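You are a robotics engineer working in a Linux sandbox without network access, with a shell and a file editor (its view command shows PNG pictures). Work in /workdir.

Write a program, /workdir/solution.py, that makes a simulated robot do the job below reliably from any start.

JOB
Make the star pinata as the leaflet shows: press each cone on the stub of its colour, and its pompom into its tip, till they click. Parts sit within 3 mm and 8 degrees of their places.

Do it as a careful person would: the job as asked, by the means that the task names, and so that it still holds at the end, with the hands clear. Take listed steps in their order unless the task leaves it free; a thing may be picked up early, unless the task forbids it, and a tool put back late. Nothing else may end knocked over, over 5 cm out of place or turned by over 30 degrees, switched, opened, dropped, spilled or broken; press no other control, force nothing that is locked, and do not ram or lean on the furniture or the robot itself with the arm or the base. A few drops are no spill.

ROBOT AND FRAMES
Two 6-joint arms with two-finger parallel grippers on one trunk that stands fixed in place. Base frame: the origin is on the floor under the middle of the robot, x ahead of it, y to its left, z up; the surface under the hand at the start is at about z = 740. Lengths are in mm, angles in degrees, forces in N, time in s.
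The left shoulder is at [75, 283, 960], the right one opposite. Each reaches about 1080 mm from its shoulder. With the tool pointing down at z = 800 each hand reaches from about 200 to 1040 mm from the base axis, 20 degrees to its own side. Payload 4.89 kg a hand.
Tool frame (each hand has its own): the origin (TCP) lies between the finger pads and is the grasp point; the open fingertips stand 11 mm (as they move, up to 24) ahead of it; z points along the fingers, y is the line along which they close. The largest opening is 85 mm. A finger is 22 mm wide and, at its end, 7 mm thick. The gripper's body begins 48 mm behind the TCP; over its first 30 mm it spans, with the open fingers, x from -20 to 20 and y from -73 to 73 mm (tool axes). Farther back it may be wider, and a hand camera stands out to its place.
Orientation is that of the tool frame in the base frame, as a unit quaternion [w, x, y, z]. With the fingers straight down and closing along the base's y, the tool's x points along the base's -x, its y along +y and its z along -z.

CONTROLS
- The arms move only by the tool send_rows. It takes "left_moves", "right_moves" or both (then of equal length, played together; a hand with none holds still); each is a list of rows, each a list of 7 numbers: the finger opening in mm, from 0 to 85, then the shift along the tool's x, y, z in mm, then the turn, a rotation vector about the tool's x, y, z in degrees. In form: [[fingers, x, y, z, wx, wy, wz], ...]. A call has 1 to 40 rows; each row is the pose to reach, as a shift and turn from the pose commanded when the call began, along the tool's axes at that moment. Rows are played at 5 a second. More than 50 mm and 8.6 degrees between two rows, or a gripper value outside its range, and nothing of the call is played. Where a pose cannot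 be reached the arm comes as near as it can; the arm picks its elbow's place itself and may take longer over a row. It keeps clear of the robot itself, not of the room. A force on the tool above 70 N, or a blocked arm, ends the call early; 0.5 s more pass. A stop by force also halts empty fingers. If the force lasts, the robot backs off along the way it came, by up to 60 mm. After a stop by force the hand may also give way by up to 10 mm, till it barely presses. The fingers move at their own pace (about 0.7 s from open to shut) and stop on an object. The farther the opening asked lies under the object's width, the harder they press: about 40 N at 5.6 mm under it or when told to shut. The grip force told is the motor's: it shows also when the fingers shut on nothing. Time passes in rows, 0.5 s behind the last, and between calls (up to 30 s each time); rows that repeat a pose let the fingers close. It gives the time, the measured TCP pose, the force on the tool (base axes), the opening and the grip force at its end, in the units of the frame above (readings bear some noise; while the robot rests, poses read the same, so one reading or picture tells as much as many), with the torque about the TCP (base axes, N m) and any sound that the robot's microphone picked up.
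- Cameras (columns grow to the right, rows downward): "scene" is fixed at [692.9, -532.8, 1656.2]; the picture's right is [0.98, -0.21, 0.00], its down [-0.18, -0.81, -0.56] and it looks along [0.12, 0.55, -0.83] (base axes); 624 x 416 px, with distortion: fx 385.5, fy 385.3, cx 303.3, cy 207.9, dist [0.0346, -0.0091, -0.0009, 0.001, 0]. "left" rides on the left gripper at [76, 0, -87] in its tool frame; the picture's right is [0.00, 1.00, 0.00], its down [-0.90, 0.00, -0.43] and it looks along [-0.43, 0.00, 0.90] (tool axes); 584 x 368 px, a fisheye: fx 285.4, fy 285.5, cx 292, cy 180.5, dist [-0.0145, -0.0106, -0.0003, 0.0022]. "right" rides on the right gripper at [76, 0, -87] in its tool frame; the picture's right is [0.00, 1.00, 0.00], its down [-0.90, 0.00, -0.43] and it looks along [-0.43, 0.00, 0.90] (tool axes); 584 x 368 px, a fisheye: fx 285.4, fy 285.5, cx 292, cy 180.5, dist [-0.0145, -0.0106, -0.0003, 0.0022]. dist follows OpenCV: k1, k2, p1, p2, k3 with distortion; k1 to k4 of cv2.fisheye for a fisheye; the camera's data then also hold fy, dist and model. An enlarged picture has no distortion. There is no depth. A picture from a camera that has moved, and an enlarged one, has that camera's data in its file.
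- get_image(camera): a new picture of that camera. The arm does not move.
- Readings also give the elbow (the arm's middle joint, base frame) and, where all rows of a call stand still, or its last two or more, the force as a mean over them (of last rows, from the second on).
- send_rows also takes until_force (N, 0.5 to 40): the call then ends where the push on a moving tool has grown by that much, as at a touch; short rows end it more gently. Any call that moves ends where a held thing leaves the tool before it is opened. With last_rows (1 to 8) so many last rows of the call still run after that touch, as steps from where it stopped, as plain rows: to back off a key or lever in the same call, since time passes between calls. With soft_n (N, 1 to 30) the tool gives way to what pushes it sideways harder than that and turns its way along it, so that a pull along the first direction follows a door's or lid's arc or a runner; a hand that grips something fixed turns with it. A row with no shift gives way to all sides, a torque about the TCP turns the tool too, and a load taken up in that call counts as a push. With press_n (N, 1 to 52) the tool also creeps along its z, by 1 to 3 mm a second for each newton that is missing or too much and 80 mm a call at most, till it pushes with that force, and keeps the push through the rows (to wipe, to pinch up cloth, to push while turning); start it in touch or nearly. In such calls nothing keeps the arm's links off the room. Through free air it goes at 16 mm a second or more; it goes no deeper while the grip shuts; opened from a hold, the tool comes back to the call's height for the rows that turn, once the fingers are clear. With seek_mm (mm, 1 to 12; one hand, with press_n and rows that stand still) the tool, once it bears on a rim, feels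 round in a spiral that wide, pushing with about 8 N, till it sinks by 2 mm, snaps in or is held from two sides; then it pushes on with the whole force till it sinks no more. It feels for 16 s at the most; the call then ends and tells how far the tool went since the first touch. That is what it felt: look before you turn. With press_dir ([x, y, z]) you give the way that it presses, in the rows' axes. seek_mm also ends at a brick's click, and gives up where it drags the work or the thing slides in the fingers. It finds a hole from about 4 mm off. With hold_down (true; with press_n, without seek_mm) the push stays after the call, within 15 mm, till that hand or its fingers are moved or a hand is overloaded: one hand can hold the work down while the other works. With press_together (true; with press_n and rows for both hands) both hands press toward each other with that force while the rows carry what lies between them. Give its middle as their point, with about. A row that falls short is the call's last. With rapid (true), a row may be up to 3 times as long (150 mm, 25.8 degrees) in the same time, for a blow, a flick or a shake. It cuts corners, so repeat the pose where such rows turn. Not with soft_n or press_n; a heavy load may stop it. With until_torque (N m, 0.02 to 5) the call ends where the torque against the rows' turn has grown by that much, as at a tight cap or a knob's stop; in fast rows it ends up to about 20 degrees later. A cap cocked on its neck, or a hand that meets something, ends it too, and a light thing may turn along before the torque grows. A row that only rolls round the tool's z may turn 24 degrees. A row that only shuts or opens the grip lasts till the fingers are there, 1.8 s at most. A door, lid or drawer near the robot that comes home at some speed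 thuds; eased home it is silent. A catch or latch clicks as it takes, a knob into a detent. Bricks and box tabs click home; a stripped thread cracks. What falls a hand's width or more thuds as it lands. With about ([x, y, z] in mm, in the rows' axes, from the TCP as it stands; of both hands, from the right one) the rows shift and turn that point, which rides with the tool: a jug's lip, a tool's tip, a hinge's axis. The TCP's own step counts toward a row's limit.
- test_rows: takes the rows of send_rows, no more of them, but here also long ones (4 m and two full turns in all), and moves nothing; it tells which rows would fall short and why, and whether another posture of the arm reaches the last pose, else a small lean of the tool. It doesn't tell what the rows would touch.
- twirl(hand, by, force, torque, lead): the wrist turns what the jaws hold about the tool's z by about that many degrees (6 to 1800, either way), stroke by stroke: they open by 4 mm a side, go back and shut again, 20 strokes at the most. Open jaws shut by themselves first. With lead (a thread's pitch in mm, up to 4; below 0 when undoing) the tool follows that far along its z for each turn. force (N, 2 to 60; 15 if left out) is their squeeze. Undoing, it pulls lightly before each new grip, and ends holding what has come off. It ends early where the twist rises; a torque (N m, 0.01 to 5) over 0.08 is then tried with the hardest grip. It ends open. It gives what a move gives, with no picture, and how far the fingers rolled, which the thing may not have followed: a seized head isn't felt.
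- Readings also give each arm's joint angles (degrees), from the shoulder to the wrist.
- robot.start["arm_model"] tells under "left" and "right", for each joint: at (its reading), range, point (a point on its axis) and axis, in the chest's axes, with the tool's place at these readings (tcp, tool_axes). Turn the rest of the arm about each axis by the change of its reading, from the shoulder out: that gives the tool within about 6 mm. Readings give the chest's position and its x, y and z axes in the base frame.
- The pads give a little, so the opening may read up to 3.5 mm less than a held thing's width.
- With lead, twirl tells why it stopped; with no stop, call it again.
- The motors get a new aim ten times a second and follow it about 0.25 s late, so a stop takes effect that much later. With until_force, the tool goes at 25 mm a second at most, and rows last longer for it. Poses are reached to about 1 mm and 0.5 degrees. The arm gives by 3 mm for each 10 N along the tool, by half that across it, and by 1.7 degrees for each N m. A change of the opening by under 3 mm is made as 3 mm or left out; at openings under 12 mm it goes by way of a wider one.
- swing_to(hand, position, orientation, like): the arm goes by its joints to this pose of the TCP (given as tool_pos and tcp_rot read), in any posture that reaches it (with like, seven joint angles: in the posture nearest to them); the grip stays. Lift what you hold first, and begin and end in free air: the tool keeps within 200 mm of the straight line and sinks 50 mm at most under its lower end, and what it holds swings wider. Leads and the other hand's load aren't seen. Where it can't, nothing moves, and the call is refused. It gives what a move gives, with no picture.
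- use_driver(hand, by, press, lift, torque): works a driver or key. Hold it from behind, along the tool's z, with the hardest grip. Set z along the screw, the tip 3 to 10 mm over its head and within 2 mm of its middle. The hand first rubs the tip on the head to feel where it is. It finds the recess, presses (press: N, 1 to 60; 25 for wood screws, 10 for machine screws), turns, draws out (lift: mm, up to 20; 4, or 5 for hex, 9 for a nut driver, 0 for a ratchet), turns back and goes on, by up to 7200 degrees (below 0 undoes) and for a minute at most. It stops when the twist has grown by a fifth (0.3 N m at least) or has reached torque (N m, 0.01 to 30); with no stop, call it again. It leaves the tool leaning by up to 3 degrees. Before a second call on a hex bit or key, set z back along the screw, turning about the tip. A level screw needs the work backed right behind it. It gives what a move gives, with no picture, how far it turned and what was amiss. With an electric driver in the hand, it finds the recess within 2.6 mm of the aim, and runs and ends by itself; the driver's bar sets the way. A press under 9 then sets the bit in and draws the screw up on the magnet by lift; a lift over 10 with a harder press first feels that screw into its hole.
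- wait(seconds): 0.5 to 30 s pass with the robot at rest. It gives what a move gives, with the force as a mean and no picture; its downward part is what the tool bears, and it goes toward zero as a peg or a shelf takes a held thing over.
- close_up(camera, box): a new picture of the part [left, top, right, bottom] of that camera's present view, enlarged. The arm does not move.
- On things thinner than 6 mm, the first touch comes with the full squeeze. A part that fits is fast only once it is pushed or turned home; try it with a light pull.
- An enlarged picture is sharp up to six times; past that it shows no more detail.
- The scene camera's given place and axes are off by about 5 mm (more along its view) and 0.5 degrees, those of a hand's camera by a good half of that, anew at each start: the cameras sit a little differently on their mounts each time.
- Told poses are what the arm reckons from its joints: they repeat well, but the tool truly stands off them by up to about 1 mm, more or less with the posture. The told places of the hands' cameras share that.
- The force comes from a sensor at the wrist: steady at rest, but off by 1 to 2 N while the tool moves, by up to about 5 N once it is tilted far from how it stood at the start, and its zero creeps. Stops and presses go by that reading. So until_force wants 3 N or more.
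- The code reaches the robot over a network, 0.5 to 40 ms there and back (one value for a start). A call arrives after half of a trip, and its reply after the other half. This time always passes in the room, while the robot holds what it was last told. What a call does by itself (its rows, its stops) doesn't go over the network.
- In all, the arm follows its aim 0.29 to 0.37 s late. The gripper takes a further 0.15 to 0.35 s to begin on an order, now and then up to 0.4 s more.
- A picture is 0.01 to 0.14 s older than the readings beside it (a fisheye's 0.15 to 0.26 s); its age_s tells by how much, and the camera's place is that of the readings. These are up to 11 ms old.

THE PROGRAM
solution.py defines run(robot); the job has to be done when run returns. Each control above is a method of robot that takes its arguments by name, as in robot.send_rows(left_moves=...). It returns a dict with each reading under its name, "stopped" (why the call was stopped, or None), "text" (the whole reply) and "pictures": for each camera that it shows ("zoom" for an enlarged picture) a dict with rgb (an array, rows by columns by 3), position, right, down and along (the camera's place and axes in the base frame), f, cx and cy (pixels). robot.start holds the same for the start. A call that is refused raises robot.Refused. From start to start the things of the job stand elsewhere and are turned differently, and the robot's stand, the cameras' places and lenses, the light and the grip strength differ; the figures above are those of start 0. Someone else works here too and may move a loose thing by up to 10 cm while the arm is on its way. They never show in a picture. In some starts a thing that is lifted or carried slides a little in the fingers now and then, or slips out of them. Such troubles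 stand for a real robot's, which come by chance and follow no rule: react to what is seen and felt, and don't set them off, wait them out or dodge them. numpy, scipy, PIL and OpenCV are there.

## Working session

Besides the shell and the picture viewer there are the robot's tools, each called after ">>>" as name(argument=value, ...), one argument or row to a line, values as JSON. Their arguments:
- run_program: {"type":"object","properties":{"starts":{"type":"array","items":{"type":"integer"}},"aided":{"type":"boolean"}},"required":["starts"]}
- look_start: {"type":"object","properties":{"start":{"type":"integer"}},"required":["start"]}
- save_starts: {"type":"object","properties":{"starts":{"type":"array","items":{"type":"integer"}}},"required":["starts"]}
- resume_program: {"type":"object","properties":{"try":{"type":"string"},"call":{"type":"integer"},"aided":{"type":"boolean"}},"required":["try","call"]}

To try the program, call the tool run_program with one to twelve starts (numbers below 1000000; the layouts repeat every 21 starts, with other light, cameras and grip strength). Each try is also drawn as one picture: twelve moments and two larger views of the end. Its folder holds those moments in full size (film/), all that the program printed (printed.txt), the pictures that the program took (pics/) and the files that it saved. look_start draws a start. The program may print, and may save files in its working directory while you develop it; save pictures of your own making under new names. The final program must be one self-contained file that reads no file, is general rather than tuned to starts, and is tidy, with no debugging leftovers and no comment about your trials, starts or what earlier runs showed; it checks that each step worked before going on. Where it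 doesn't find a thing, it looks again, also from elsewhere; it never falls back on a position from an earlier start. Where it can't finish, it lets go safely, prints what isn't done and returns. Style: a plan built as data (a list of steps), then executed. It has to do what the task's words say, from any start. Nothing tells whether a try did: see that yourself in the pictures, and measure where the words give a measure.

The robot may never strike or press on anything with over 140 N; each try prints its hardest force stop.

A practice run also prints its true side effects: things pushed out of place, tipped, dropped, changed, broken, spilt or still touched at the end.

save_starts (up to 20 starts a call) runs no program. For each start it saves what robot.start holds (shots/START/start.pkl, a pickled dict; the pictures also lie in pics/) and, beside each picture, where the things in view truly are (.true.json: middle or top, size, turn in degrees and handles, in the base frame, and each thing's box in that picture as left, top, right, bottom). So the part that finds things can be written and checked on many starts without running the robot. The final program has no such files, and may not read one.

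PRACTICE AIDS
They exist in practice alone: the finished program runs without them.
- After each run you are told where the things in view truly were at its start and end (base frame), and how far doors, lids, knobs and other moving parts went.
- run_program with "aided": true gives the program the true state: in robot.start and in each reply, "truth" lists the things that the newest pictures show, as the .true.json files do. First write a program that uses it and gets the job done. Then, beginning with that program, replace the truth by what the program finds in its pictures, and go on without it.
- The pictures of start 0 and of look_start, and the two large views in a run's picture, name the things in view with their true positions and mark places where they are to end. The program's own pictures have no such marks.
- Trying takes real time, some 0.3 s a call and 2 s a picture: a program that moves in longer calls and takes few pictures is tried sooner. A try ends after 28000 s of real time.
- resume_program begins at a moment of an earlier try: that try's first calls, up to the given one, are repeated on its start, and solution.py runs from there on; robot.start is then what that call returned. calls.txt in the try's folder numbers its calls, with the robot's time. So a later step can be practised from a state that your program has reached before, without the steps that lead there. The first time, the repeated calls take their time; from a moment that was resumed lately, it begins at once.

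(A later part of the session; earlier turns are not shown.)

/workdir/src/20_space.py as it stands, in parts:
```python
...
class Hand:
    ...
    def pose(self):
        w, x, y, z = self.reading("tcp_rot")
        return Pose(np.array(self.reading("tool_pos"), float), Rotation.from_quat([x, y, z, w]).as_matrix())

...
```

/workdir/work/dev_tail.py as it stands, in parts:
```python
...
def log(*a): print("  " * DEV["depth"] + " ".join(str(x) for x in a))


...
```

>>> run_program(
  starts=[1,4,7],
  aided=true,
)

```text
start 1: the program ran to its end; ended at 211 s after 108 calls; force stops 0; side effects: none; picture: runs/030_start1/film.png
truly, at the start (base frame, mm): papered pinata pot middle [791.0, 21.0, 812.0], turned 119.0 degrees; yellow cone middle [640.0, 310.0, 756.0], turned -51.0 degrees; red cone middle [885.0, 482.0, 762.0], turned 175.0 degrees; blue cone middle [784.0, 354.0, 765.0], turned 176.0 degrees; orange cone middle [770.0, 262.0, 765.0], turned 121.0 degrees; green cone middle [709.0, 382.0, 765.0], turned 14.0 degrees; pink cone middle [836.0, 347.0, 765.0], turned -21.0 degrees; purple cone middle [890.0, 277.0, 765.0], turned 3.0 degrees; yellow pompom middle [735.0, -260.0, 768.0], turned -90.0 degrees; red pompom middle [889.0, -400.0, 750.0], turned -36.0 degrees; blue pompom middle [865.0, -195.0, 768.0], turned -90.0 degrees; orange pompom middle [735.0, -195.0, 768.0], turned -90.0 degrees; green pompom middle [735.0, -400.0, 750.0], turned -38.0 degrees; pink pompom middle [638.0, -199.0, 749.0], turned -93.0 degrees; purple pompom middle [677.0, -314.0, 750.0], turned 89.0 degrees; pompom board middle [800.0, -260.0, 751.0], turned -90.0 degrees
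truly, at the end (base frame, mm): papered pinata pot middle [750.0, 60.0, 812.0], turned 139.0 degrees; yellow cone middle [640.0, 310.0, 756.0], turned -51.0 degrees; red cone middle [885.0, 482.0, 762.0], turned 175.0 degrees; blue cone middle [784.0, 354.0, 765.0], turned 176.0 degrees; orange cone middle [733.0, -33.0, 874.0], turned -8.0 degrees; green cone middle [709.0, 382.0, 765.0], turned 14.0 degrees; pink cone middle [836.0, 347.0, 765.0], turned -21.0 degrees; purple cone middle [890.0, 277.0, 765.0], turned 3.0 degrees; yellow pompom middle [735.0, -260.0, 768.0], turned -90.0 degrees; red pompom middle [889.0, -400.0, 750.0], turned -36.0 degrees; blue pompom middle [865.0, -195.0, 768.0], turned -90.0 degrees; orange pompom middle [724.0, -80.0, 897.0], turned 154.0 degrees; green pompom middle [735.0, -400.0, 750.0], turned -38.0 degrees; pink pompom middle [638.0, -199.0, 749.0], turned -93.0 degrees; purple pompom middle [677.0, -314.0, 750.0], turned 89.0 degrees; cone board middle [800.0, 350.0, 744.0], turned -90.0 degrees
6.9/21 of 17.0
  #91 close_up right
  #92 close_up left
    like (0.94, 0.60)
  = measure in seat frame [-0.9  0.8 27. ] lean 12.3 peg [ 3.7 -2.7  0.5] moved [-0.1  2.  -1. ] 12.4 | orange pompom mid [ 719.2 -102.6  907.6] az -109 tilt 75 [truth #92 [ 719. -104.  908.] tilt 75 yaw 154.0] | pot [750.1  59.2 829.6] yaw 139.2 [truth #92 [750.  58. 812.] tilt 0 yaw 139.0] (0.5s)
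  #93 t191 R 4 rows  -> [ 724.3 -114.8  925.5] F[-1.5 -1.8 -0.8] gap 26.9/21 of 17.0
  #94 close_up right
  #95 close_up left
    like (0.95, 0.59)
  = measure in seat frame [ 0.4 -0.2 20. ] lean 0.6 peg [ 0.6 -0.2 -7.2] moved [-0.  -0.4  0.2] 0.5 | orange pompom mid [720.2 -96.5 904.8] az -101 tilt 65 [truth #95 [720. -98. 905.] tilt 66 yaw 155.0] | pot [750.5  58.8 829.7] yaw 139.0 [truth #95 [750.  58. 812.] tilt 0 yaw 139.0] (0.5s)
  #96 t192 R 2 rows  -> [ 724.3 -114.9  925.7] F[-1.4 -1.6 -0.8] gap 26.9/20 of 17.0
  #97 t195 R 10 rows {'until_force': 5} -> [727.3 -98.4 917.2] F[-2.  -4.6  1.3] gap 26.9/20 of 17.0
  #98 close_up right
  #99 close_up left
    like (0.86, 0.52)
  = measure in seat frame [-0.  -0.2  1.5] lean 18.3 peg [ -5.9   6.1 -24.3] moved [0.1 0.5 0.2] 18.0 | orange pompom mid [721.4 -80.5 895.3] az -84 tilt 53 [truth #99 [723. -82. 897.] tilt 65 yaw 155.0] | pot [750.2  59.3 830. ] yaw 138.9 [truth #99 [750.  59. 812.] tilt 0 yaw 139.0] (0.5s)
  press (pompom, orange) right 1.51
    #100 t201 L 22 rows  -> [769.4 154.1 875.9] F[-1.7  3.   0.2] gap 0.0/17 of 0.0
    #101 t203 L 6 rows {'until_force': 3} -> [767.1 147.9 871.8] F[-2.3  5.   0.2] gap 0.0/14 of 0.0
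    #102 t204 L 2 rows  -> [767.1 147.8 871.9] F[-2.1 10.7  1.5] gap 0.0/14 of 0.0
    #102 t204 R 2 rows  -> [727.8 -97.6 917.1] F[ -4.3 -10.5   4.4] gap 26.9/20 of 17.0
    #103 t205 L 2 rows  -> [767.2 147.7 871.9] F[-2.8 18.3  6. ] gap 0.0/14 of 0.0 heard: snap
    #103 t205 R 2 rows  -> [727.9 -95.9 916.9] F[ -6.8 -16.7   6.7] gap 26.9/21 of 17.0 heard: snap
    #104 t206 L 3 rows  -> [767.2 147.7 871.9] F[-1.2  8.   2.3] gap 0.0/14 of 0.0
    #104 t206 R 3 rows  -> [727.6 -96.2 916.6] F[-2.  -2.4  0.9] gap 26.9/20 of 17.0
    #105 t207 L 2 rows  -> [773.6 181.3 887.6] F[-1.8  2.1 -0.4] gap 0.0/17 of 0.0
  #106 t209 R 2 rows  -> [727.6 -96.2 915.6] F[-1.2 -1.2 -0.7] gap 39.7/0 of 38.9
  #107 t211 R 6 rows  -> [ 739.  -118.   953.1] F[-1.6 -0.5 -1.3] gap 39.7/0 of 38.9
check (pompom, orange) right
  #108 close_up right
  = fit_joint (2.20, 1.53, 2.98) pot moved [ 0.6  0.3 -0. ]
    like (0.86)
LEFT []

start 4: the program ran to its end; ended at 193 s after 105 calls; force stops 0; side effects: none; picture: runs/030_start4/film.png
truly, at the start (base frame, mm): papered pinata pot middle [769.0, 32.0, 812.0], turned -35.0 degrees; yellow cone middle [650.0, 283.0, 756.0], turned -32.0 degrees; red cone middle [924.0, 501.0, 756.0], turned -142.0 degrees; blue cone middle [772.0, 365.0, 765.0], turned -157.0 degrees; orange cone middle [876.0, 338.0, 765.0], turned 174.0 degrees; green cone middle [642.0, 364.0, 758.0], turned -158.0 degrees; pink cone middle [811.0, 254.0, 765.0], turned 16.0 degrees; purple cone middle [889.0, 412.0, 765.0], turned -116.0 degrees; yellow pompom middle [735.0, -260.0, 768.0], turned -90.0 degrees; red pompom middle [675.0, -232.0, 750.0], turned 123.0 degrees; blue pompom middle [865.0, -195.0, 768.0], turned -90.0 degrees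; orange pompom middle [735.0, -195.0, 768.0], turned -90.0 degrees; green pompom middle [892.0, -375.0, 750.0], turned 153.0 degrees; pink pompom middle [702.0, -385.0, 749.0], turned -153.0 degrees; purple pompom middle [807.0, -373.0, 750.0], turned 154.0 degrees; cone board middle [800.0, 350.0, 744.0], turned -90.0 degrees
truly, at the end (base frame, mm): papered pinata pot middle [751.0, 60.0, 812.0], turned 139.0 degrees; yellow cone middle [650.0, 283.0, 756.0], turned -32.0 degrees; red cone middle [924.0, 501.0, 756.0], turned -142.0 degrees; blue cone middle [772.0, 365.0, 765.0], turned -156.0 degrees; orange cone middle [734.0, -33.0, 874.0], turned -3.0 degrees; green cone middle [642.0, 364.0, 758.0], turned -158.0 degrees; pink cone middle [811.0, 254.0, 765.0], turned 16.0 degrees; purple cone middle [889.0, 412.0, 765.0], turned -116.0 degrees; yellow pompom middle [735.0, -260.0, 768.0], turned -90.0 degrees; red pompom middle [675.0, -232.0, 750.0], turned 123.0 degrees; blue pompom middle [865.0, -195.0, 768.0], turned -90.0 degrees; orange pompom middle [725.0, -80.0, 897.0], turned 149.0 degrees; green pompom middle [892.0, -375.0, 750.0], turned 153.0 degrees; pink pompom middle [702.0, -385.0, 749.0], turned -153.0 degrees; purple pompom middle [807.0, -373.0, 750.0], turned 154.0 degrees; cone board middle [800.0, 350.0, 744.0], turned -90.0 degrees
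831.3] yaw 139.1 [truth #87 [751.  60. 812.] tilt 0 yaw 139.0] (0.5s)
  #88 t170 R 3 rows  -> [ 723.9 -116.4  921.2] F[2.  2.6 1.5] gap 25.9/36 of 17.0
  #89 close_up right
  #90 close_up left
    like (0.93, 0.76)
  = measure in seat frame [ 0.2 -0.8 20. ] lean 0.2 peg [ 0.2 -0.8 -7.2] moved [-0.3  0.2 -0. ] 0.3 | orange pompom mid [722.1 -95.6 906.5] az -102 tilt 65 [truth #90 [721. -97. 905.] tilt 66 yaw 150.0] | pot [752.5  59.9 831.7] yaw 138.7 [truth #90 [751.  60. 812.] tilt 0 yaw 139.0] (0.5s)
  #91 t171 R 2 rows  -> [ 722.8 -115.8  921.4] F[2.4 2.4 1.3] gap 25.9/36 of 17.0
  #92 t174 R 9 rows {'until_force': 5} -> [ 726.5 -100.7  913.7] F[1.7 2.1 2. ] gap 25.9/36 of 17.0 stopped in row 9 (right hand): the force on the tool changed by as much as was asked; the commanded pose now lies on the row's line, as far along as t
  #93 close_up right
  #94 close_up left
    like (0.83, 0.60)
  = measure in seat frame [-0.2 -0.8  2.7] lean 11.7 peg [ -4.4   2.8 -24. ] moved [ 0.2 -0.5 -0.6] 11.4 | orange pompom mid [723.8 -80.8 897.5] az -92 tilt 56 [truth #94 [724. -81. 897.] tilt 66 yaw 150.0] | pot [752.4  59.9 831.7] yaw 138.6 [truth #94 [751.  60. 812.] tilt 0 yaw 139.0] (0.5s)
  press (pompom, orange) right 2.68
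    #95 t179 L 22 rows  -> [772.1 155.1 877.6] F[ 0.4 -1.6 -1.4] gap 0.0/29 of 0.0
    #96 t181 L 6 rows {'until_force': 3} -> [769.7 147.5 873.7] F[ 0.8 -1.2 -1.5] gap 0.0/29 of 0.0
    #97 t182 L 2 rows  -> [769.7 146.4 873.2] F[ 2.1  3.8 -1.3] gap 0.0/26 of 0.0
    #97 t182 R 2 rows  -> [ 727.  -100.4  913.5] F[-0.2 -5.   6.1] gap 25.9/36 of 17.0
    #98 t183 L 2 rows  -> [769.6 146.3 873.2] F[ 1.2 10.4  2.3] gap 0.0/26 of 0.0 heard: snap
    #98 t183 R 2 rows  -> [727.3 -99.5 913.3] F[-2.5 -9.   8.9] gap 25.9/36 of 17.0 heard: snap
    #99 t185 L 3 rows  -> [769.4 146.4 873.3] F[ 2.2  0.7 -1.5] gap 0.0/26 of 0.0
    #99 t185 R 3 rows  -> [727.1 -99.6 913.2] F[2.2 1.8 1.5] gap 25.9/36 of 17.0
    #100 t186 L 5 rows  -> [776.4 180.5 890.4] F[ 1.  -1.9 -1.3] gap 0.0/29 of 0.0
  #101 t188 R 2 rows  -> [727.2 -99.5 913.3] F[2.2 2.  1.1] gap 38.4/0 of 37.9
  #102 t190 R 6 rows  -> [ 734.3 -131.1  943.6] F[2.2 2.7 0.9] gap 38.4/0 of 37.9
check (pompom, orange) right
  #103 close_up right
  = fit_joint (3.41, 2.66, 1.38) pot moved [-0.4  0.3 -0.2]
    like (0.86)
  #104 t193 R 13 rows  -> [ 670.8 -145.4  962.3] F[0.9 3.2 2.2] gap 80.4/0 of 80.0
  #105 close_up right
  = fit_joint (1.48, 1.92, 0.35) pot moved [-0.9  0.3  0.8]
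    like (0.85)
LEFT []

start 7: the program ran to its end; ended at 264 s after 131 calls; force stops 0; side effects: none; picture: runs/030_start7/film.png
truly, at the start (base frame, mm): papered pinata pot middle [851.0, 112.0, 812.0], turned 164.0 degrees; yellow cone middle [726.0, 367.0, 795.0], turned -88.0 degrees; red cone middle [842.0, 436.0, 765.0], turned 37.0 degrees; blue cone middle [813.0, 524.0, 765.0], turned 149.0 degrees; orange cone middle [802.0, 370.0, 795.0], turned -88.0 degrees; green cone middle [681.0, 448.0, 763.0], turned 88.0 degrees; pink cone middle [891.0, 518.0, 765.0], turned 91.0 degrees; purple cone middle [883.0, 360.0, 765.0], turned 167.0 degrees; yellow pompom middle [676.0, -166.0, 750.0], turned 115.0 degrees; red pompom middle [800.0, -95.0, 768.0], turned -90.0 degrees; blue pompom middle [865.0, -95.0, 768.0], turned -90.0 degrees; orange pompom middle [878.0, -290.0, 750.0], turned -178.0 degrees; green pompom middle [735.0, -225.0, 768.0], turned -90.0 degrees; pink pompom middle [810.0, -282.0, 750.0], turned 109.0 degrees; purple pompom middle [712.0, -298.0, 749.0], turned -50.0 degrees; pompom board middle [800.0, -160.0, 751.0], turned -90.0 degrees
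truly, at the end (base frame, mm): papered pinata pot middle [709.0, 131.0, 812.0], turned 139.0 degrees; yellow cone middle [726.0, 367.0, 795.0], turned -88.0 degrees; red cone middle [842.0, 436.0, 765.0], turned 37.0 degrees; blue cone middle [813.0, 524.0, 765.0], turned 149.0 degrees; orange cone middle [691.0, 38.0, 874.0], turned -164.0 degrees; green cone middle [681.0, 448.0, 763.0], turned 88.0 degrees; pink cone middle [891.0, 518.0, 765.0], turned 91.0 degrees; purple cone middle [883.0, 360.0, 765.0], turned 167.0 degrees; yellow pompom middle [676.0, -166.0, 750.0], turned 115.0 degrees; red pompom middle [800.0, -95.0, 768.0], turned -90.0 degrees; blue pompom middle [865.0, -95.0, 768.0], turned -90.0 degrees; orange pompom middle [682.0, -9.0, 897.0], turned 60.0 degrees; green pompom middle [735.0, -225.0, 768.0], turned -90.0 degrees; pink pompom middle [810.0, -282.0, 750.0], turned 109.0 degrees; purple pompom middle [712.0, -298.0, 749.0], turned -50.0 degrees; cone board middle [799.0, 446.0, 744.0], turned -88.0 degrees
ange pompom is not seen at its place
recover
  #121 t243 L 17 rows  -> [ 500.9  399.8 1099.7] F[-0.2 -0.5  0.2] gap 0.0/31 of 0.0
  #122 t247 R 18 rows  -> [ 501.3 -400.4 1100.1] F[ 0.3 -0.4 -0.5] gap 80.9/0 of 80.0
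  survey
    #123 t250 L 13 rows  -> [ 728.5  129.4 1149.5] F[-0.4  0.8  0.6] gap 85.3/0 of 85.0
    #124 close_up left
    #125 t253 L 11 rows  -> [ 730.8  400.1 1151.2] F[ 0.1 -0.3  0.5] gap 85.3/0 of 85.0
    #126 close_up left
    #127 t256 R 13 rows  -> [ 728.4 -128.8 1149.7] F[ 0.  -0.8  0.1] gap 85.3/0 of 85.0
    #128 close_up right
    #129 t260 R 11 rows  -> [ 729.7 -400.7 1150.7] F[-0.5  0.1 -0.4] gap 85.3/0 of 85.0
    #130 close_up right
    = notice [708.8 130.5 828.9] yaw 139.0 [truth #130 [709. 131. 812.] tilt 0 yaw 139.0]
        blue cone mid [813.5 524.4 763. ] az 59 tilt 102 [truth #130 [813. 524. 765.] tilt 101 yaw 149.0]
        red cone mid [842.1 435.8 763.9] az -52 tilt 102 [truth #130 [842. 436. 765.] tilt 101 yaw 37.0]
        purple cone mid [882.8 359.7 764.6] az 76 tilt 102 [truth #130 [883. 360. 765.] tilt 101 yaw 167.0]
        pink cone mid [891.8 518.7 762.9] az 1 tilt 102 [truth #130 [891. 518. 765.] tilt 101 yaw 91.0]
        green cone mid [681.3 448.5 760.8] az -1 tilt 87 [truth #130 [681. 448. 763.] tilt 87 yaw 88.0]
        yellow cone mid [726.5 367.3 792.7] az 166 tilt 1 [truth #130 [726. 367. 795.] tilt 0 yaw -88.0]
        blue pompom mid [864.3 -95.9 767.7] az 107 tilt 0 [truth #130 [865. -95. 768.] tilt 0 yaw -90.0]
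        red pompom mid [799.8 -95.9 767.6] az -84 tilt 0 [truth #130 [800. -95. 768.] tilt 0 yaw -90.0]
        purple pompom mid [ 705.9 -295.7  743.6] az 177 tilt 0 [truth #130 [ 712. -298.  749.] tilt 66 yaw -50.0]
        pink pompom mid [ 811.7 -288.   744.7] az 41 tilt 0 [truth #130 [ 810. -282.  750.] tilt 66 yaw 109.0]
        green pompom mid [ 735.2 -224.9  767.3] az -18 tilt 0 [truth #130 [ 735. -225.  768.] tilt 0 yaw -90.0]
        yellow pompom mid [ 679.  -172.2  745.2] az 1 tilt 0 [truth #130 [ 676. -166.  750.] tilt 66 yaw 115.0]
        cone board <[799.3 446.1 749. ] z az 0.0 tilt 0.0 x az 3.0> [truth #130 [799. 446. 744.] tilt 0 yaw -88.0]
        pompom board <[ 799.9 -160.1  762. ] z az 0.0 tilt 0.0 x az 0.0> [truth #128 [ 800. -160.  751.] tilt 0 yaw -90.0]
        leaflet <[1132.1  155.9  868.6] z az -9.0 tilt 30.0 x az 81.0> (4.3s)
check (pompom, orange) left
  #131 close_up left
  = fit_joint (0.78, 1.99, 3.03) pot moved [ 0.2 -0.7 -0.7]
    like (0.83)
LEFT []
```

```bash
cd /workdir; grep "====\|LEFT" runs/03[0-2]*/printed.txt
```

```text
runs/030_start1/printed.txt:==== step 0 ('survey',) after call 0 wall 10:24:02
runs/030_start1/printed.txt:==== step 1 ('calibrate',) after call 9 wall 10:25:26
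runs/030_start1/printed.txt:==== step 2 ('station', 'cone') after call 26 wall 10:28:28
runs/030_start1/printed.txt:==== step 3 ('fit', 'cone', 'orange') after call 34 wall 10:30:11
runs/030_start1/printed.txt:==== step 10 ('station', 'pompom') after call 67 wall 10:35:57
runs/030_start1/printed.txt:==== step 11 ('fit', 'pompom', 'orange') after call 75 wall 10:37:46
runs/030_start1/printed.txt:LEFT []
runs/030_start4/printed.txt:==== step 0 ('survey',) after call 0 wall 10:24:01
runs/030_start4/printed.txt:==== step 1 ('calibrate',) after call 9 wall 10:25:24
runs/030_start4/printed.txt:==== step 2 ('station', 'cone') after call 26 wall 10:28:24
runs/030_start4/printed.txt:==== step 3 ('fit', 'cone', 'orange') after call 32 wall 10:29:42
runs/030_start4/printed.txt:==== step 10 ('station', 'pompom') after call 62 wall 10:34:42
runs/030_start4/printed.txt:==== step 11 ('fit', 'pompom', 'orange') after call 70 wall 10:36:29
runs/030_start4/printed.txt:LEFT []
runs/030_start7/printed.txt:==== step 0 ('survey',) after call 0 wall 10:24:02
runs/030_start7/printed.txt:==== step 1 ('calibrate',) after call 9 wall 10:25:30
runs/030_start7/printed.txt:==== step 2 ('station', 'cone') after call 26 wall 10:28:30
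runs/030_start7/printed.txt:==== step 3 ('fit', 'cone', 'orange') after call 37 wall 10:31:05
runs/030_start7/printed.txt:==== step 10 ('station', 'pompom') after call 75 wall 10:38:00
runs/030_start7/printed.txt:==== step 11 ('fit', 'pompom', 'orange') after call 85 wall 10:40:26
runs/030_start7/printed.txt:LEFT []
```

```bash
cd /workdir && cat > work/log.sh <<'EOF'
#!/bin/bash
# log.sh run [from-step-regex] : compact log
cut -c1-${W:-270} runs/$1/printed.txt | grep -v "close_up\|pot_likeness" | sed 's/; the commanded pose.*//; s/stopped in row \([0-9]*\) ([a-z]* hand): the force on the tool changed by as much as was asked/TOUCH \1/' | awk -v a="${2:-====}" -v b="${3:-NEVER}" '$0~a{p=1} $0~b{p=0} p'
EOF
chmod +x work/log.sh; work/log.sh 030_start7 "step 1 " | grep -v "^        [a-z]* [cpb]"
```

```text
==== step 1 ('calibrate',) after call 9 wall 10:25:30
calibrate
  #10 t22 L 11 rows  -> [ 760.2  143.4 1068.5] F[-0.4 -0.3  0.3] gap 80.3/0 of 80.0
  #12 t25 L 12 rows  -> [812.1 154.3 966.5] F[-0.4 -0.5  0.6] gap 80.3/0 of 80.0
  #14 t28 L 12 rows  -> [791.6 130.6 944.1] F[-0.2  0.5  0.1] gap 80.3/0 of 80.0
  #16 t32 L 13 rows  -> [780.8 102.9 994.1] F[0.3 1.3 0.2] gap 80.3/0 of 80.0
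  #18 t35 L 13 rows  -> [ 499.3  399.3 1101.6] F[0.3 0.  0.4] gap 80.3/0 of 80.0
  #19 t39 R 16 rows  -> [ 769.2   53.3 1066.3] F[ 0.1 -1.   0.1] gap 80.3/0 of 80.0
  #21 t42 R 12 rows  -> [823.1  53.7 965.4] F[ 0.1 -0.4 -0.6] gap 80.3/0 of 80.0
  #23 t45 R 12 rows  -> [798.6  73.6 943.8] F[ 0.3 -1.1 -1.3] gap 80.3/0 of 80.0
  #25 t49 R 13 rows  -> [781.7  97.2 992.6] F[ 0.6 -0.5 -0.7] gap 80.3/0 of 80.0
  = notice [850.9 111.7 828.9] yaw 164.0 [truth #26 [851. 112. 812.] tilt 0 yaw 164.0]
        leaflet <[1132.1  155.9  868.6] z az -9.0 tilt 30.0 x az 81.0> (4.2s)
= calibrate 828.9 [ 3.1 -0.5  5.1 -0.8  0.7  0.6] [-0.1  0.5 -0.7 -3.  -1.2 -0.9] (6.3s)
==== step 2 ('station', 'cone') after call 26 wall 10:28:30
station cone
  #27 t58 R 16 rows  -> [ 499.7 -399.6 1099.7] F[-0.4  0.2  0. ] gap 80.3/0 of 80.0
  hold left 130.00
    #28 t62 L 16 rows  -> [850.5 113.  949.2] F[ 0.1 -0.2 -0.1] gap 54.3/0 of 54.0
    = locate_pot [850.8 112.8 828.9] yaw 163.9 [truth #29 [851. 112. 812.] tilt 0 yaw 164.0] (0.1s)
    #30 t65 L 10 rows {'until_force': 7} -> [851.3 112.9 912.4] F[ 0.1 -0.3  0.1] gap 54.3/0 of 54.0
    #31 t67 L 2 rows  -> [850.9 112.6 912.4] F[-0.9 -0.5  0.2] gap 36.4/40 of 0.0
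  #32 t71 L 18 rows  -> [817.2  98.4 912.3] F[-1.   0.1 -0.6] gap 36.4/40 of 0.0
  = locate_pot [817.1  98.8 828.9] yaw -96.9 [truth #33 [818.  99. 812.] tilt 0 yaw -97.0] (0.1s)
  hold left -129.95
  #34 t76 L 18 rows  -> [784.   84.1 912.2] F[ 0.6 -1.7  0.5] gap 36.4/40 of 0.0
  = locate_pot [783.8  83.9 828.9] yaw 163.4 [truth #35 [784.  84. 812.] tilt 0 yaw 164.0] (0.1s)
  hold left 130.10
  #36 t80 L 18 rows  -> [749.4  70.5 912.2] F[-0.9  0.4 -0.1] gap 36.4/40 of 0.0
  = locate_pot [749.1  70.8 828.9] yaw -97.4 [truth #37 [749.  71. 812.] tilt 0 yaw -97.0] (0.1s)
==== step 3 ('fit', 'cone', 'orange') after call 37 wall 10:31:05
present (cone, orange) left
  #38 t82 L 2 rows  -> [749.5  70.4 912.4] F[ 0.3 -0.6 -0.3] gap 54.3/0 of 54.0
  #39 t83 L 2 rows  -> [749.1  70.4 952.6] F[ 0.1 -0.3 -0.2] gap 54.3/0 of 54.0
  #40 t86 L 13 rows  -> [ 501.3  400.4 1100.4] F[ 0.1 -0.7  0.2] gap 54.3/0 of 54.0
  hold right 141.28
    #41 t90 R 18 rows  -> [746.4  71.2 950.4] F[ 0.  -0.4  0.2] gap 54.3/0 of 54.0
    = locate_pot [748.9  70.9 828.9] yaw -97.4 [truth #42 [749.  71. 812.] tilt 0 yaw -97.0] (0.1s)
    #43 t93 R 10 rows {'until_force': 7} -> [749.4  70.9 912. ] F[ 0.2 -0.3  0.5] gap 54.3/0 of 54.0
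    #44 t95 R 2 rows  -> [749.4  70.9 912.1] F[-0.1 -0.4  0.5] gap 36.4/39 of 0.0
  #45 t99 R 15 rows  -> [749.2  71.6 912. ] F[ 1.2 -0.3 -0.3] gap 35.9/40 of 0.0
  = locate_pot [748.4  70.8 828.9] yaw -21.0 [truth #46 [749.  71. 812.] tilt 0 yaw -21.0] (0.1s)
  #47 t100 R 2 rows  -> [749.2  71.6 912. ] F[-0.5 -0.4 -0.4] gap 53.6/0 of 54.0
  #48 t102 R 2 rows  -> [749.   71.4 951.8] F[-0.1 -0.3  0.5] gap 53.6/0 of 54.0
  watch (cone, orange) left
    #49 t104 R 9 rows  -> [639.1 140.9 984.4] F[ 1.3 -1.3 -1.2] gap 80.9/0 of 80.0
fetch (cone, orange) left
  #50 t107 L 12 rows  -> [765.1 373.5 935.9] F[-0.3  0.   0.5] gap 80.3/0 of 80.0
  = locate 1/1 views orange cone mid [801.1 370.9 795.7] az 149 tilt 0 [truth #51 [802. 370. 795.] tilt 0 yaw -88.0] like (0.96) (0.5s)
  = choose_grasp Grasp(cost 1.5 <[795.5 371.  798.4] z az -0.5 tilt 152.0 x az 179.5> open 54 direct True) load <[17.8  0.  45.6] z az -180.0 tilt 152.0 x az 0.0> (2.0s)
  #52 t112 L 7 rows  -> [774.5 371.5 839.1] F[-0.5  0.9  0.5] gap 53.3/0 of 53.7
  = locate 2/2 views orange cone mid [802.1 370.8 794. ] az -8 tilt 1 [truth #53 [802. 370. 795.] tilt 0 yaw -88.0] like (0.96, 0.59) (1.1s)
  = choose_grasp Grasp(cost 1.6 <[796.6 371.6 796.7] z az -7.7 tilt 152.6 x az 172.3> open 54 direct True) load <[17.8 -0.  45.6] z az -180.0 tilt 152.0 x az 0.0> (0.4s)
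  #54 t114 L 1 rows  -> [776.5 374.2 836. ] F[-0.9  1.2  0.1] gap 53.6/0 of 53.7
  take (cone, orange) left Grasp(cost 1.6 <[796.6 371.6 796.7] z az -7.7 tilt 152.6 x az 172.3> open 54 direct True)
    #55 t117 L 10 rows {'until_force': 5} -> [796.  372.1 796.9] F[-0.6  1.   0.5] gap 53.3/0 of 53.7
    #56 t119 L 2 rows  -> [796.  372.3 796.9] F[-0.7  0.6  0.5] gap 38.7/10 of 36.1
    #57 t120 L 5 rows  -> [795.6 371.6 836.5] F[ 0.   0.7 -0.1] gap 38.7/10 of 36.1
set_on (cone, orange) left
  watch (cone, orange) left
  #58 t127 L 27 rows  -> [737.1 200.2 892.4] F[-0.4 -1.2 -0.4] gap 39.5/12 of 36.1
  #59 t128 L 4 rows  -> [732.5 192.  892.1] F[-0.5 -2.   0.2] gap 39.5/13 of 36.1
    like (0.84, 0.91)
    like (0.84, 0.91)
  = measure in seat frame [-1.5 -2.1 31.2] lean 0.8 moved [-1.   0.6 -0.7] 0.7 | orange cone mid [727.9 191.3 886.1] az 99 tilt 64 [truth #61 [728. 192. 886.] tilt 64 yaw 37.0] | pot [749.4  70.5 829.5] yaw -21.0 [truth #61 [749.  71. 812.] tilt 0 yaw -21.0] (0.7s)
  #62 t130 L 2 rows  -> [735.3 192.4 892.8] F[-0.8 -1.8  0. ] gap 39.5/12 of 36.1
  #63 t134 L 14 rows {'until_force': 5} -> [738.6 165.2 880.8] F[-0.9 -1.9  0.8] gap 39.5/12 of 36.1 TOUCH 14
    like (0.84, 0.85)
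    like (0.84, 0.85)
  = measure in seat frame [ 0.4 -0.1  1.4] lean 0.2 moved [ 0.1 -0.4 -0.2] 0.1 | orange cone mid [734.1 164.  874.7] az 99 tilt 65 [truth #65 [734. 165. 875.] tilt 65 yaw 36.0] | pot [749.3  70.  829.4] yaw -21.0 [truth #65 [749.  71. 812.] tilt 0 yaw -21.0] (0.8s)
  press (cone, orange) left 1.43
    #66 t140 R 25 rows  -> [764.5 -26.  875.1] F[ 0.6 -0.8 -0.6] gap 0.0/32 of 0.0
    #67 t142 R 6 rows {'until_force': 3} -> [763.6 -18.6 871.7] F[ 0.7 -0.9 -0.5] gap 0.0/32 of 0.0
    #68 t143 L 2 rows  -> [738.9 164.9 881. ] F[-2.7  4.7  3.2] gap 39.5/12 of 36.1
    #68 t143 R 2 rows  -> [763.6 -17.6 871.1] F[-0.1 -6.4  1.8] gap 0.0/30 of 0.0
    #69 t144 L 2 rows  -> [739.7 164.4 881.2] F[-4.5 11.3  7.4] gap 39.5/13 of 36.1
    #69 t144 R 2 rows  -> [763.6 -17.5 871.2] F[  2.3 -12.7   2.6] gap 0.0/30 of 0.0
    #70 t145 L 2 rows  -> [739.7 163.5 880.2] F[-4.4 14.5  5.6] gap 39.5/13 of 36.1 heard: snap
    #70 t145 R 2 rows  -> [763.6 -17.4 871.1] F[  1.1 -19.9   6.4] gap 0.0/30 of 0.0 heard: snap
    #71 t147 L 3 rows  -> [739.3 163.8 880. ] F[ 1.2 -0.4 -0.8] gap 39.5/12 of 36.1
    #71 t147 R 3 rows  -> [763.8 -17.2 871.2] F[ 0.4 -3.6  1.8] gap 0.0/30 of 0.0
    #72 t148 R 5 rows  -> [768.7 -51.9 887.6] F[ 0.6 -1.1 -0.6] gap 0.0/32 of 0.0
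  #73 t150 L 2 rows  -> [738.8 163.6 880. ] F[-0.6 -2.   0.3] gap 51.5/0 of 51.5
  #74 t152 L 6 rows  -> [747.  194.6 911.4] F[-0.8 -1.9  0. ] gap 51.5/0 of 51.5
check (cone, orange) left
  = fit_joint (1.14, 0.94, 0.17) pot moved [-0.   0.4  0.4]
    like (0.92)
==== step 10 ('station', 'pompom') after call 75 wall 10:38:00
station pompom
  #76 t155 R 14 rows  -> [ 499.3 -400.6 1098.4] F[0.3 0.3 0.5] gap 0.0/32 of 0.0
  hold left 130.00
    #77 t162 L 26 rows  -> [760.6  94.9 949.9] F[ 0.1 -0.6  0.5] gap 54.9/0 of 54.0
    #78 t164 L 8 rows  -> [749.5  70.2 952.1] F[0.4 0.3 0.5] gap 54.9/0 of 54.0
    = locate_pot [748.6  72.1 828.9] yaw -20.8 [truth #79 [749.  71. 812.] tilt 0 yaw -21.0] (0.1s)
    #80 t167 L 10 rows {'until_force': 7} -> [749.3  71.8 912.3] F[ 0.3 -0.4  0.6] gap 54.9/0 of 54.0
    #81 t168 L 2 rows  -> [749.3  71.8 912.3] F[ 0.1 -0.5  0.4] gap 35.9/40 of 0.0
  #82 t172 L 18 rows  -> [729.6 101.2 912.4] F[0.7 0.9 0. ] gap 35.9/40 of 0.0
  = locate_pot [729.5 101.2 828.9] yaw 78.2 [truth #83 [730. 101. 812.] tilt 0 yaw 78.0] (0.1s)
  hold left -130.20
  #84 t177 L 18 rows  -> [710.  129.7 912.1] F[0.4 0.3 0.4] gap 35.9/40 of 0.0
  = locate_pot [709.3 129.4 828.9] yaw -21.2 [truth #85 [710. 129. 812.] tilt 0 yaw -21.0] (0.1s)
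==== step 11 ('fit', 'pompom', 'orange') after call 85 wall 10:40:26
present (pompom, orange) right
  hold left 130.10
  #86 t180 L 12 rows  -> [708.5 130.6 912.5] F[1.5 0.6 0.1] gap 35.9/40 of 0.0
  #87 t183 L 14 rows  -> [709.  128.5 912.2] F[ 0.2 -1.7  2.8] gap 35.9/40 of 0.0
  = locate_pot [709.2 128.8 828.9] yaw 138.7 [truth #88 [709. 129. 812.] tilt 0 yaw 139.0] (0.1s)
  #89 t185 L 2 rows  -> [708.8 128.6 911.9] F[-0.2 -0.2  0.7] gap 54.3/0 of 54.0
  #90 t186 L 2 rows  -> [709.1 128.7 951.6] F[ 0.3 -0.2  0.1] gap 54.3/0 of 54.0
  watch (pompom, orange) right
    #91 t191 L 19 rows  -> [ 590.6   29.  1018.9] F[-0.5  0.4  0.5] gap 80.3/0 of 80.0
fetch (pompom, orange) right
  #92 t194 R 15 rows  -> [ 873.2 -292.7  850.9] F[ 0.4 -0.6 -0.2] gap 80.1/0 of 80.0
  = locate 1/1 views orange pompom mid [ 878.1 -290.   746.3] az 2 tilt 68 [truth #93 [ 878. -290.  750.] tilt 66 yaw -178.0] like (0.91) (0.2s)
  = choose_grasp Grasp(cost 1.9 <[ 885.3 -289.7  766.9] z az -178.0 tilt 177.6 x az -178.0> open 37 direct True) load <[-0.  0. 18.] z az -180.0 tilt 114.0 x az 0.0> (1.5s)
  #94 t198 R 7 rows  -> [ 886.6 -289.5  811.8] F[-0.3 -0.1  0.1] gap 37.7/0 of 37.0
  = locate 2/2 views orange pompom mid [ 878.1 -290.3  745.8] az 1 tilt 80 [truth #95 [ 878. -290.  750.] tilt 66 yaw -178.0] like (0.90, 0.92) (0.4s)
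  = choose_grasp Grasp(cost 2.6 <[ 885.2 -290.1  767. ] z az -178.5 tilt 179.6 x az -178.5> open 37 direct True) load <[ 0.  0. 20.] z az -180.0 tilt 100.0 x az 0.0> (0.6s)
  #96 t200 R 1 rows  -> [ 885.4 -290.3  812.1] F[-0.2  0.3  0.2] gap 37.7/0 of 37.0
  take (pompom, orange) right Grasp(cost 2.6 <[ 885.2 -290.1  767. ] z az -178.5 tilt 179.6 x az -178.5> open 37 direct True)
    #97 t203 R 11 rows {'until_force': 5} -> [ 885.6 -289.6  767.1] F[ 0.1 -0.2  0.7] gap 37.7/0 of 37.0
    #98 t206 R 2 rows  -> [ 885.6 -289.6  767.3] F[-0.4 -0.3  0.5] gap 25.2/39 of 17.0
    #99 t207 R 5 rows  -> [ 885.4 -289.9  806.4] F[-0.4 -0.4 -0.2] gap 25.2/38 of 17.0
set_on (pompom, orange) right
  watch (pompom, orange) right
  #100 t212 R 19 rows  -> [678.8 -37.4 928.3] F[-0.3 -0.3  0.2] gap 25.5/40 of 17.0
    like (0.90, None)
  = measure in seat frame [ 1.7 -0.4 28.1] lean 12.6 peg [-4.2  0.4  1.5] moved [1.1 2.5 3.6] 12.7 | orange pompom mid [676.  -33.4 908.4] az -100 tilt 52 [truth #102 [677. -34. 909.] tilt 51 yaw 67.0] | pot [709.  128.7 829.3] yaw 138.5 [truth #102 [709. 129. 812.] til
  #103 t214 R 4 rows  -> [678.4 -34.7 923.8] F[-0.6 -0.1  0.1] gap 25.5/40 of 17.0
    like (0.93, None)
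  = measure in seat frame [ 0.4  0.6 20.6] lean 0.4 peg [ 0.4  0.4 -6.6] moved [-0.1  0.4  0.2] 0.3 | orange pompom mid [676.8 -26.1 905.4] az -102 tilt 65 [truth #105 [677. -27. 906.] tilt 63 yaw 61.0] | pot [708.8 129.2 829.5] yaw 138.5 [truth #105 [709. 129. 812.] ti
  #106 t216 R 2 rows  -> [679.2 -34.3 922.9] F[-0.6  0.2  1.1] gap 25.5/40 of 17.0
  #107 t218 R 9 rows {'until_force': 5} -> [682.6 -17.4 915.6] F[-0.7 -3.4  1.6] gap 25.5/40 of 17.0
    like (0.80, None)
  = measure in seat frame [0.1 0.1 2.4] lean 25.3 peg [-10.9   3.9 -22.2] moved [ 0.  -0.7  0.1] 25.4 | orange pompom mid [679.6 -11.1 895. ] az -89 tilt 41 [truth #109 [682. -10. 898.] tilt 63 yaw 62.0] | pot [708.6 129.9 829.5] yaw 138.8 [truth #109 [709. 130. 812.] t
  press (pompom, orange) right 2.37
    #110 t225 L 27 rows  -> [728.4 225.5 875.5] F[-1.2 -1.4  0.2] gap 0.0/31 of 0.0
    #111 t227 L 6 rows {'until_force': 3} -> [725.8 219.  871.7] F[-0.4 -0.8  0.5] gap 0.0/30 of 0.0 TOUCH 6
    #112 t228 L 2 rows  -> [725.7 218.9 871.7] F[0.6 5.8 2.1] gap 0.0/30 of 0.0
    #112 t228 R 2 rows  -> [682.8 -16.5 915.3] F[-2.7 -8.3  4. ] gap 25.5/40 of 17.0
    #113 t229 L 2 rows  -> [725.7 218.8 871.6] F[ 0.6 13.2  6.7] gap 0.0/30 of 0.0 heard: snap
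    #113 t229 R 2 rows  -> [683.4 -15.9 914.7] F[ -4.3 -13.3   7. ] gap 25.5/40 of 17.0 heard: snap
    #114 t230 L 3 rows  -> [725.9 219.  871.5] F[-1.7  1.6  3.2] gap 0.0/30 of 0.0
    #114 t230 R 3 rows  -> [683.3 -16.1 914.6] F[-0.8 -1.1  0.1] gap 25.5/40 of 17.0
    #115 t232 L 2 rows  -> [732.1 253.7 887.8] F[-1.7 -2.7 -0.1] gap 0.0/31 of 0.0
  #116 t233 R 2 rows  -> [683.5 -16.2 914.6] F[-0.6  0.1  0.6] gap 37.2/0 of 37.5
  #117 t235 R 6 rows  -> [690.3 -15.4 958.9] F[-0.3  0.3 -0.3] gap 37.2/0 of 37.5
check (pompom, orange) right
  = fit_joint (5.48, 0.84, 2.14) pot moved [-0.4 -0.2  0. ]
    like (0.85)
  #119 t238 R 12 rows  -> [634.8 -79.8 961.6] F[ 1.4 -1.2 -1.5] gap 80.9/0 of 80.0
  = fit_joint (4.08, 3.84, 4.76) pot moved [0.3 1.7 0.9]
    like (0.86)
fit pompom orange: the orange pompom is not seen at its place
recover
  #121 t243 L 17 rows  -> [ 500.9  399.8 1099.7] F[-0.2 -0.5  0.2] gap 0.0/31 of 0.0
  #122 t247 R 18 rows  -> [ 501.3 -400.4 1100.1] F[ 0.3 -0.4 -0.5] gap 80.9/0 of 80.0
  survey
    #123 t250 L 13 rows  -> [ 728.5  129.4 1149.5] F[-0.4  0.8  0.6] gap 85.3/0 of 85.0
    #125 t253 L 11 rows  -> [ 730.8  400.1 1151.2] F[ 0.1 -0.3  0.5] gap 85.3/0 of 85.0
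    #127 t256 R 13 rows  -> [ 728.4 -128.8 1149.7] F[ 0.  -0.8  0.1] gap 85.3/0 of 85.0
    #129 t260 R 11 rows  -> [ 729.7 -400.7 1150.7] F[-0.5  0.1 -0.4] gap 85.3/0 of 85.0
    = notice [708.8 130.5 828.9] yaw 139.0 [truth #130 [709. 131. 812.] tilt 0 yaw 139.0]
        leaflet <[1132.1  155.9  868.6] z az -9.0 tilt 30.0 x az 81.0> (4.3s)
check (pompom, orange) left
  = fit_joint (0.78, 1.99, 3.03) pot moved [ 0.2 -0.7 -0.7]
    like (0.83)
LEFT []
```

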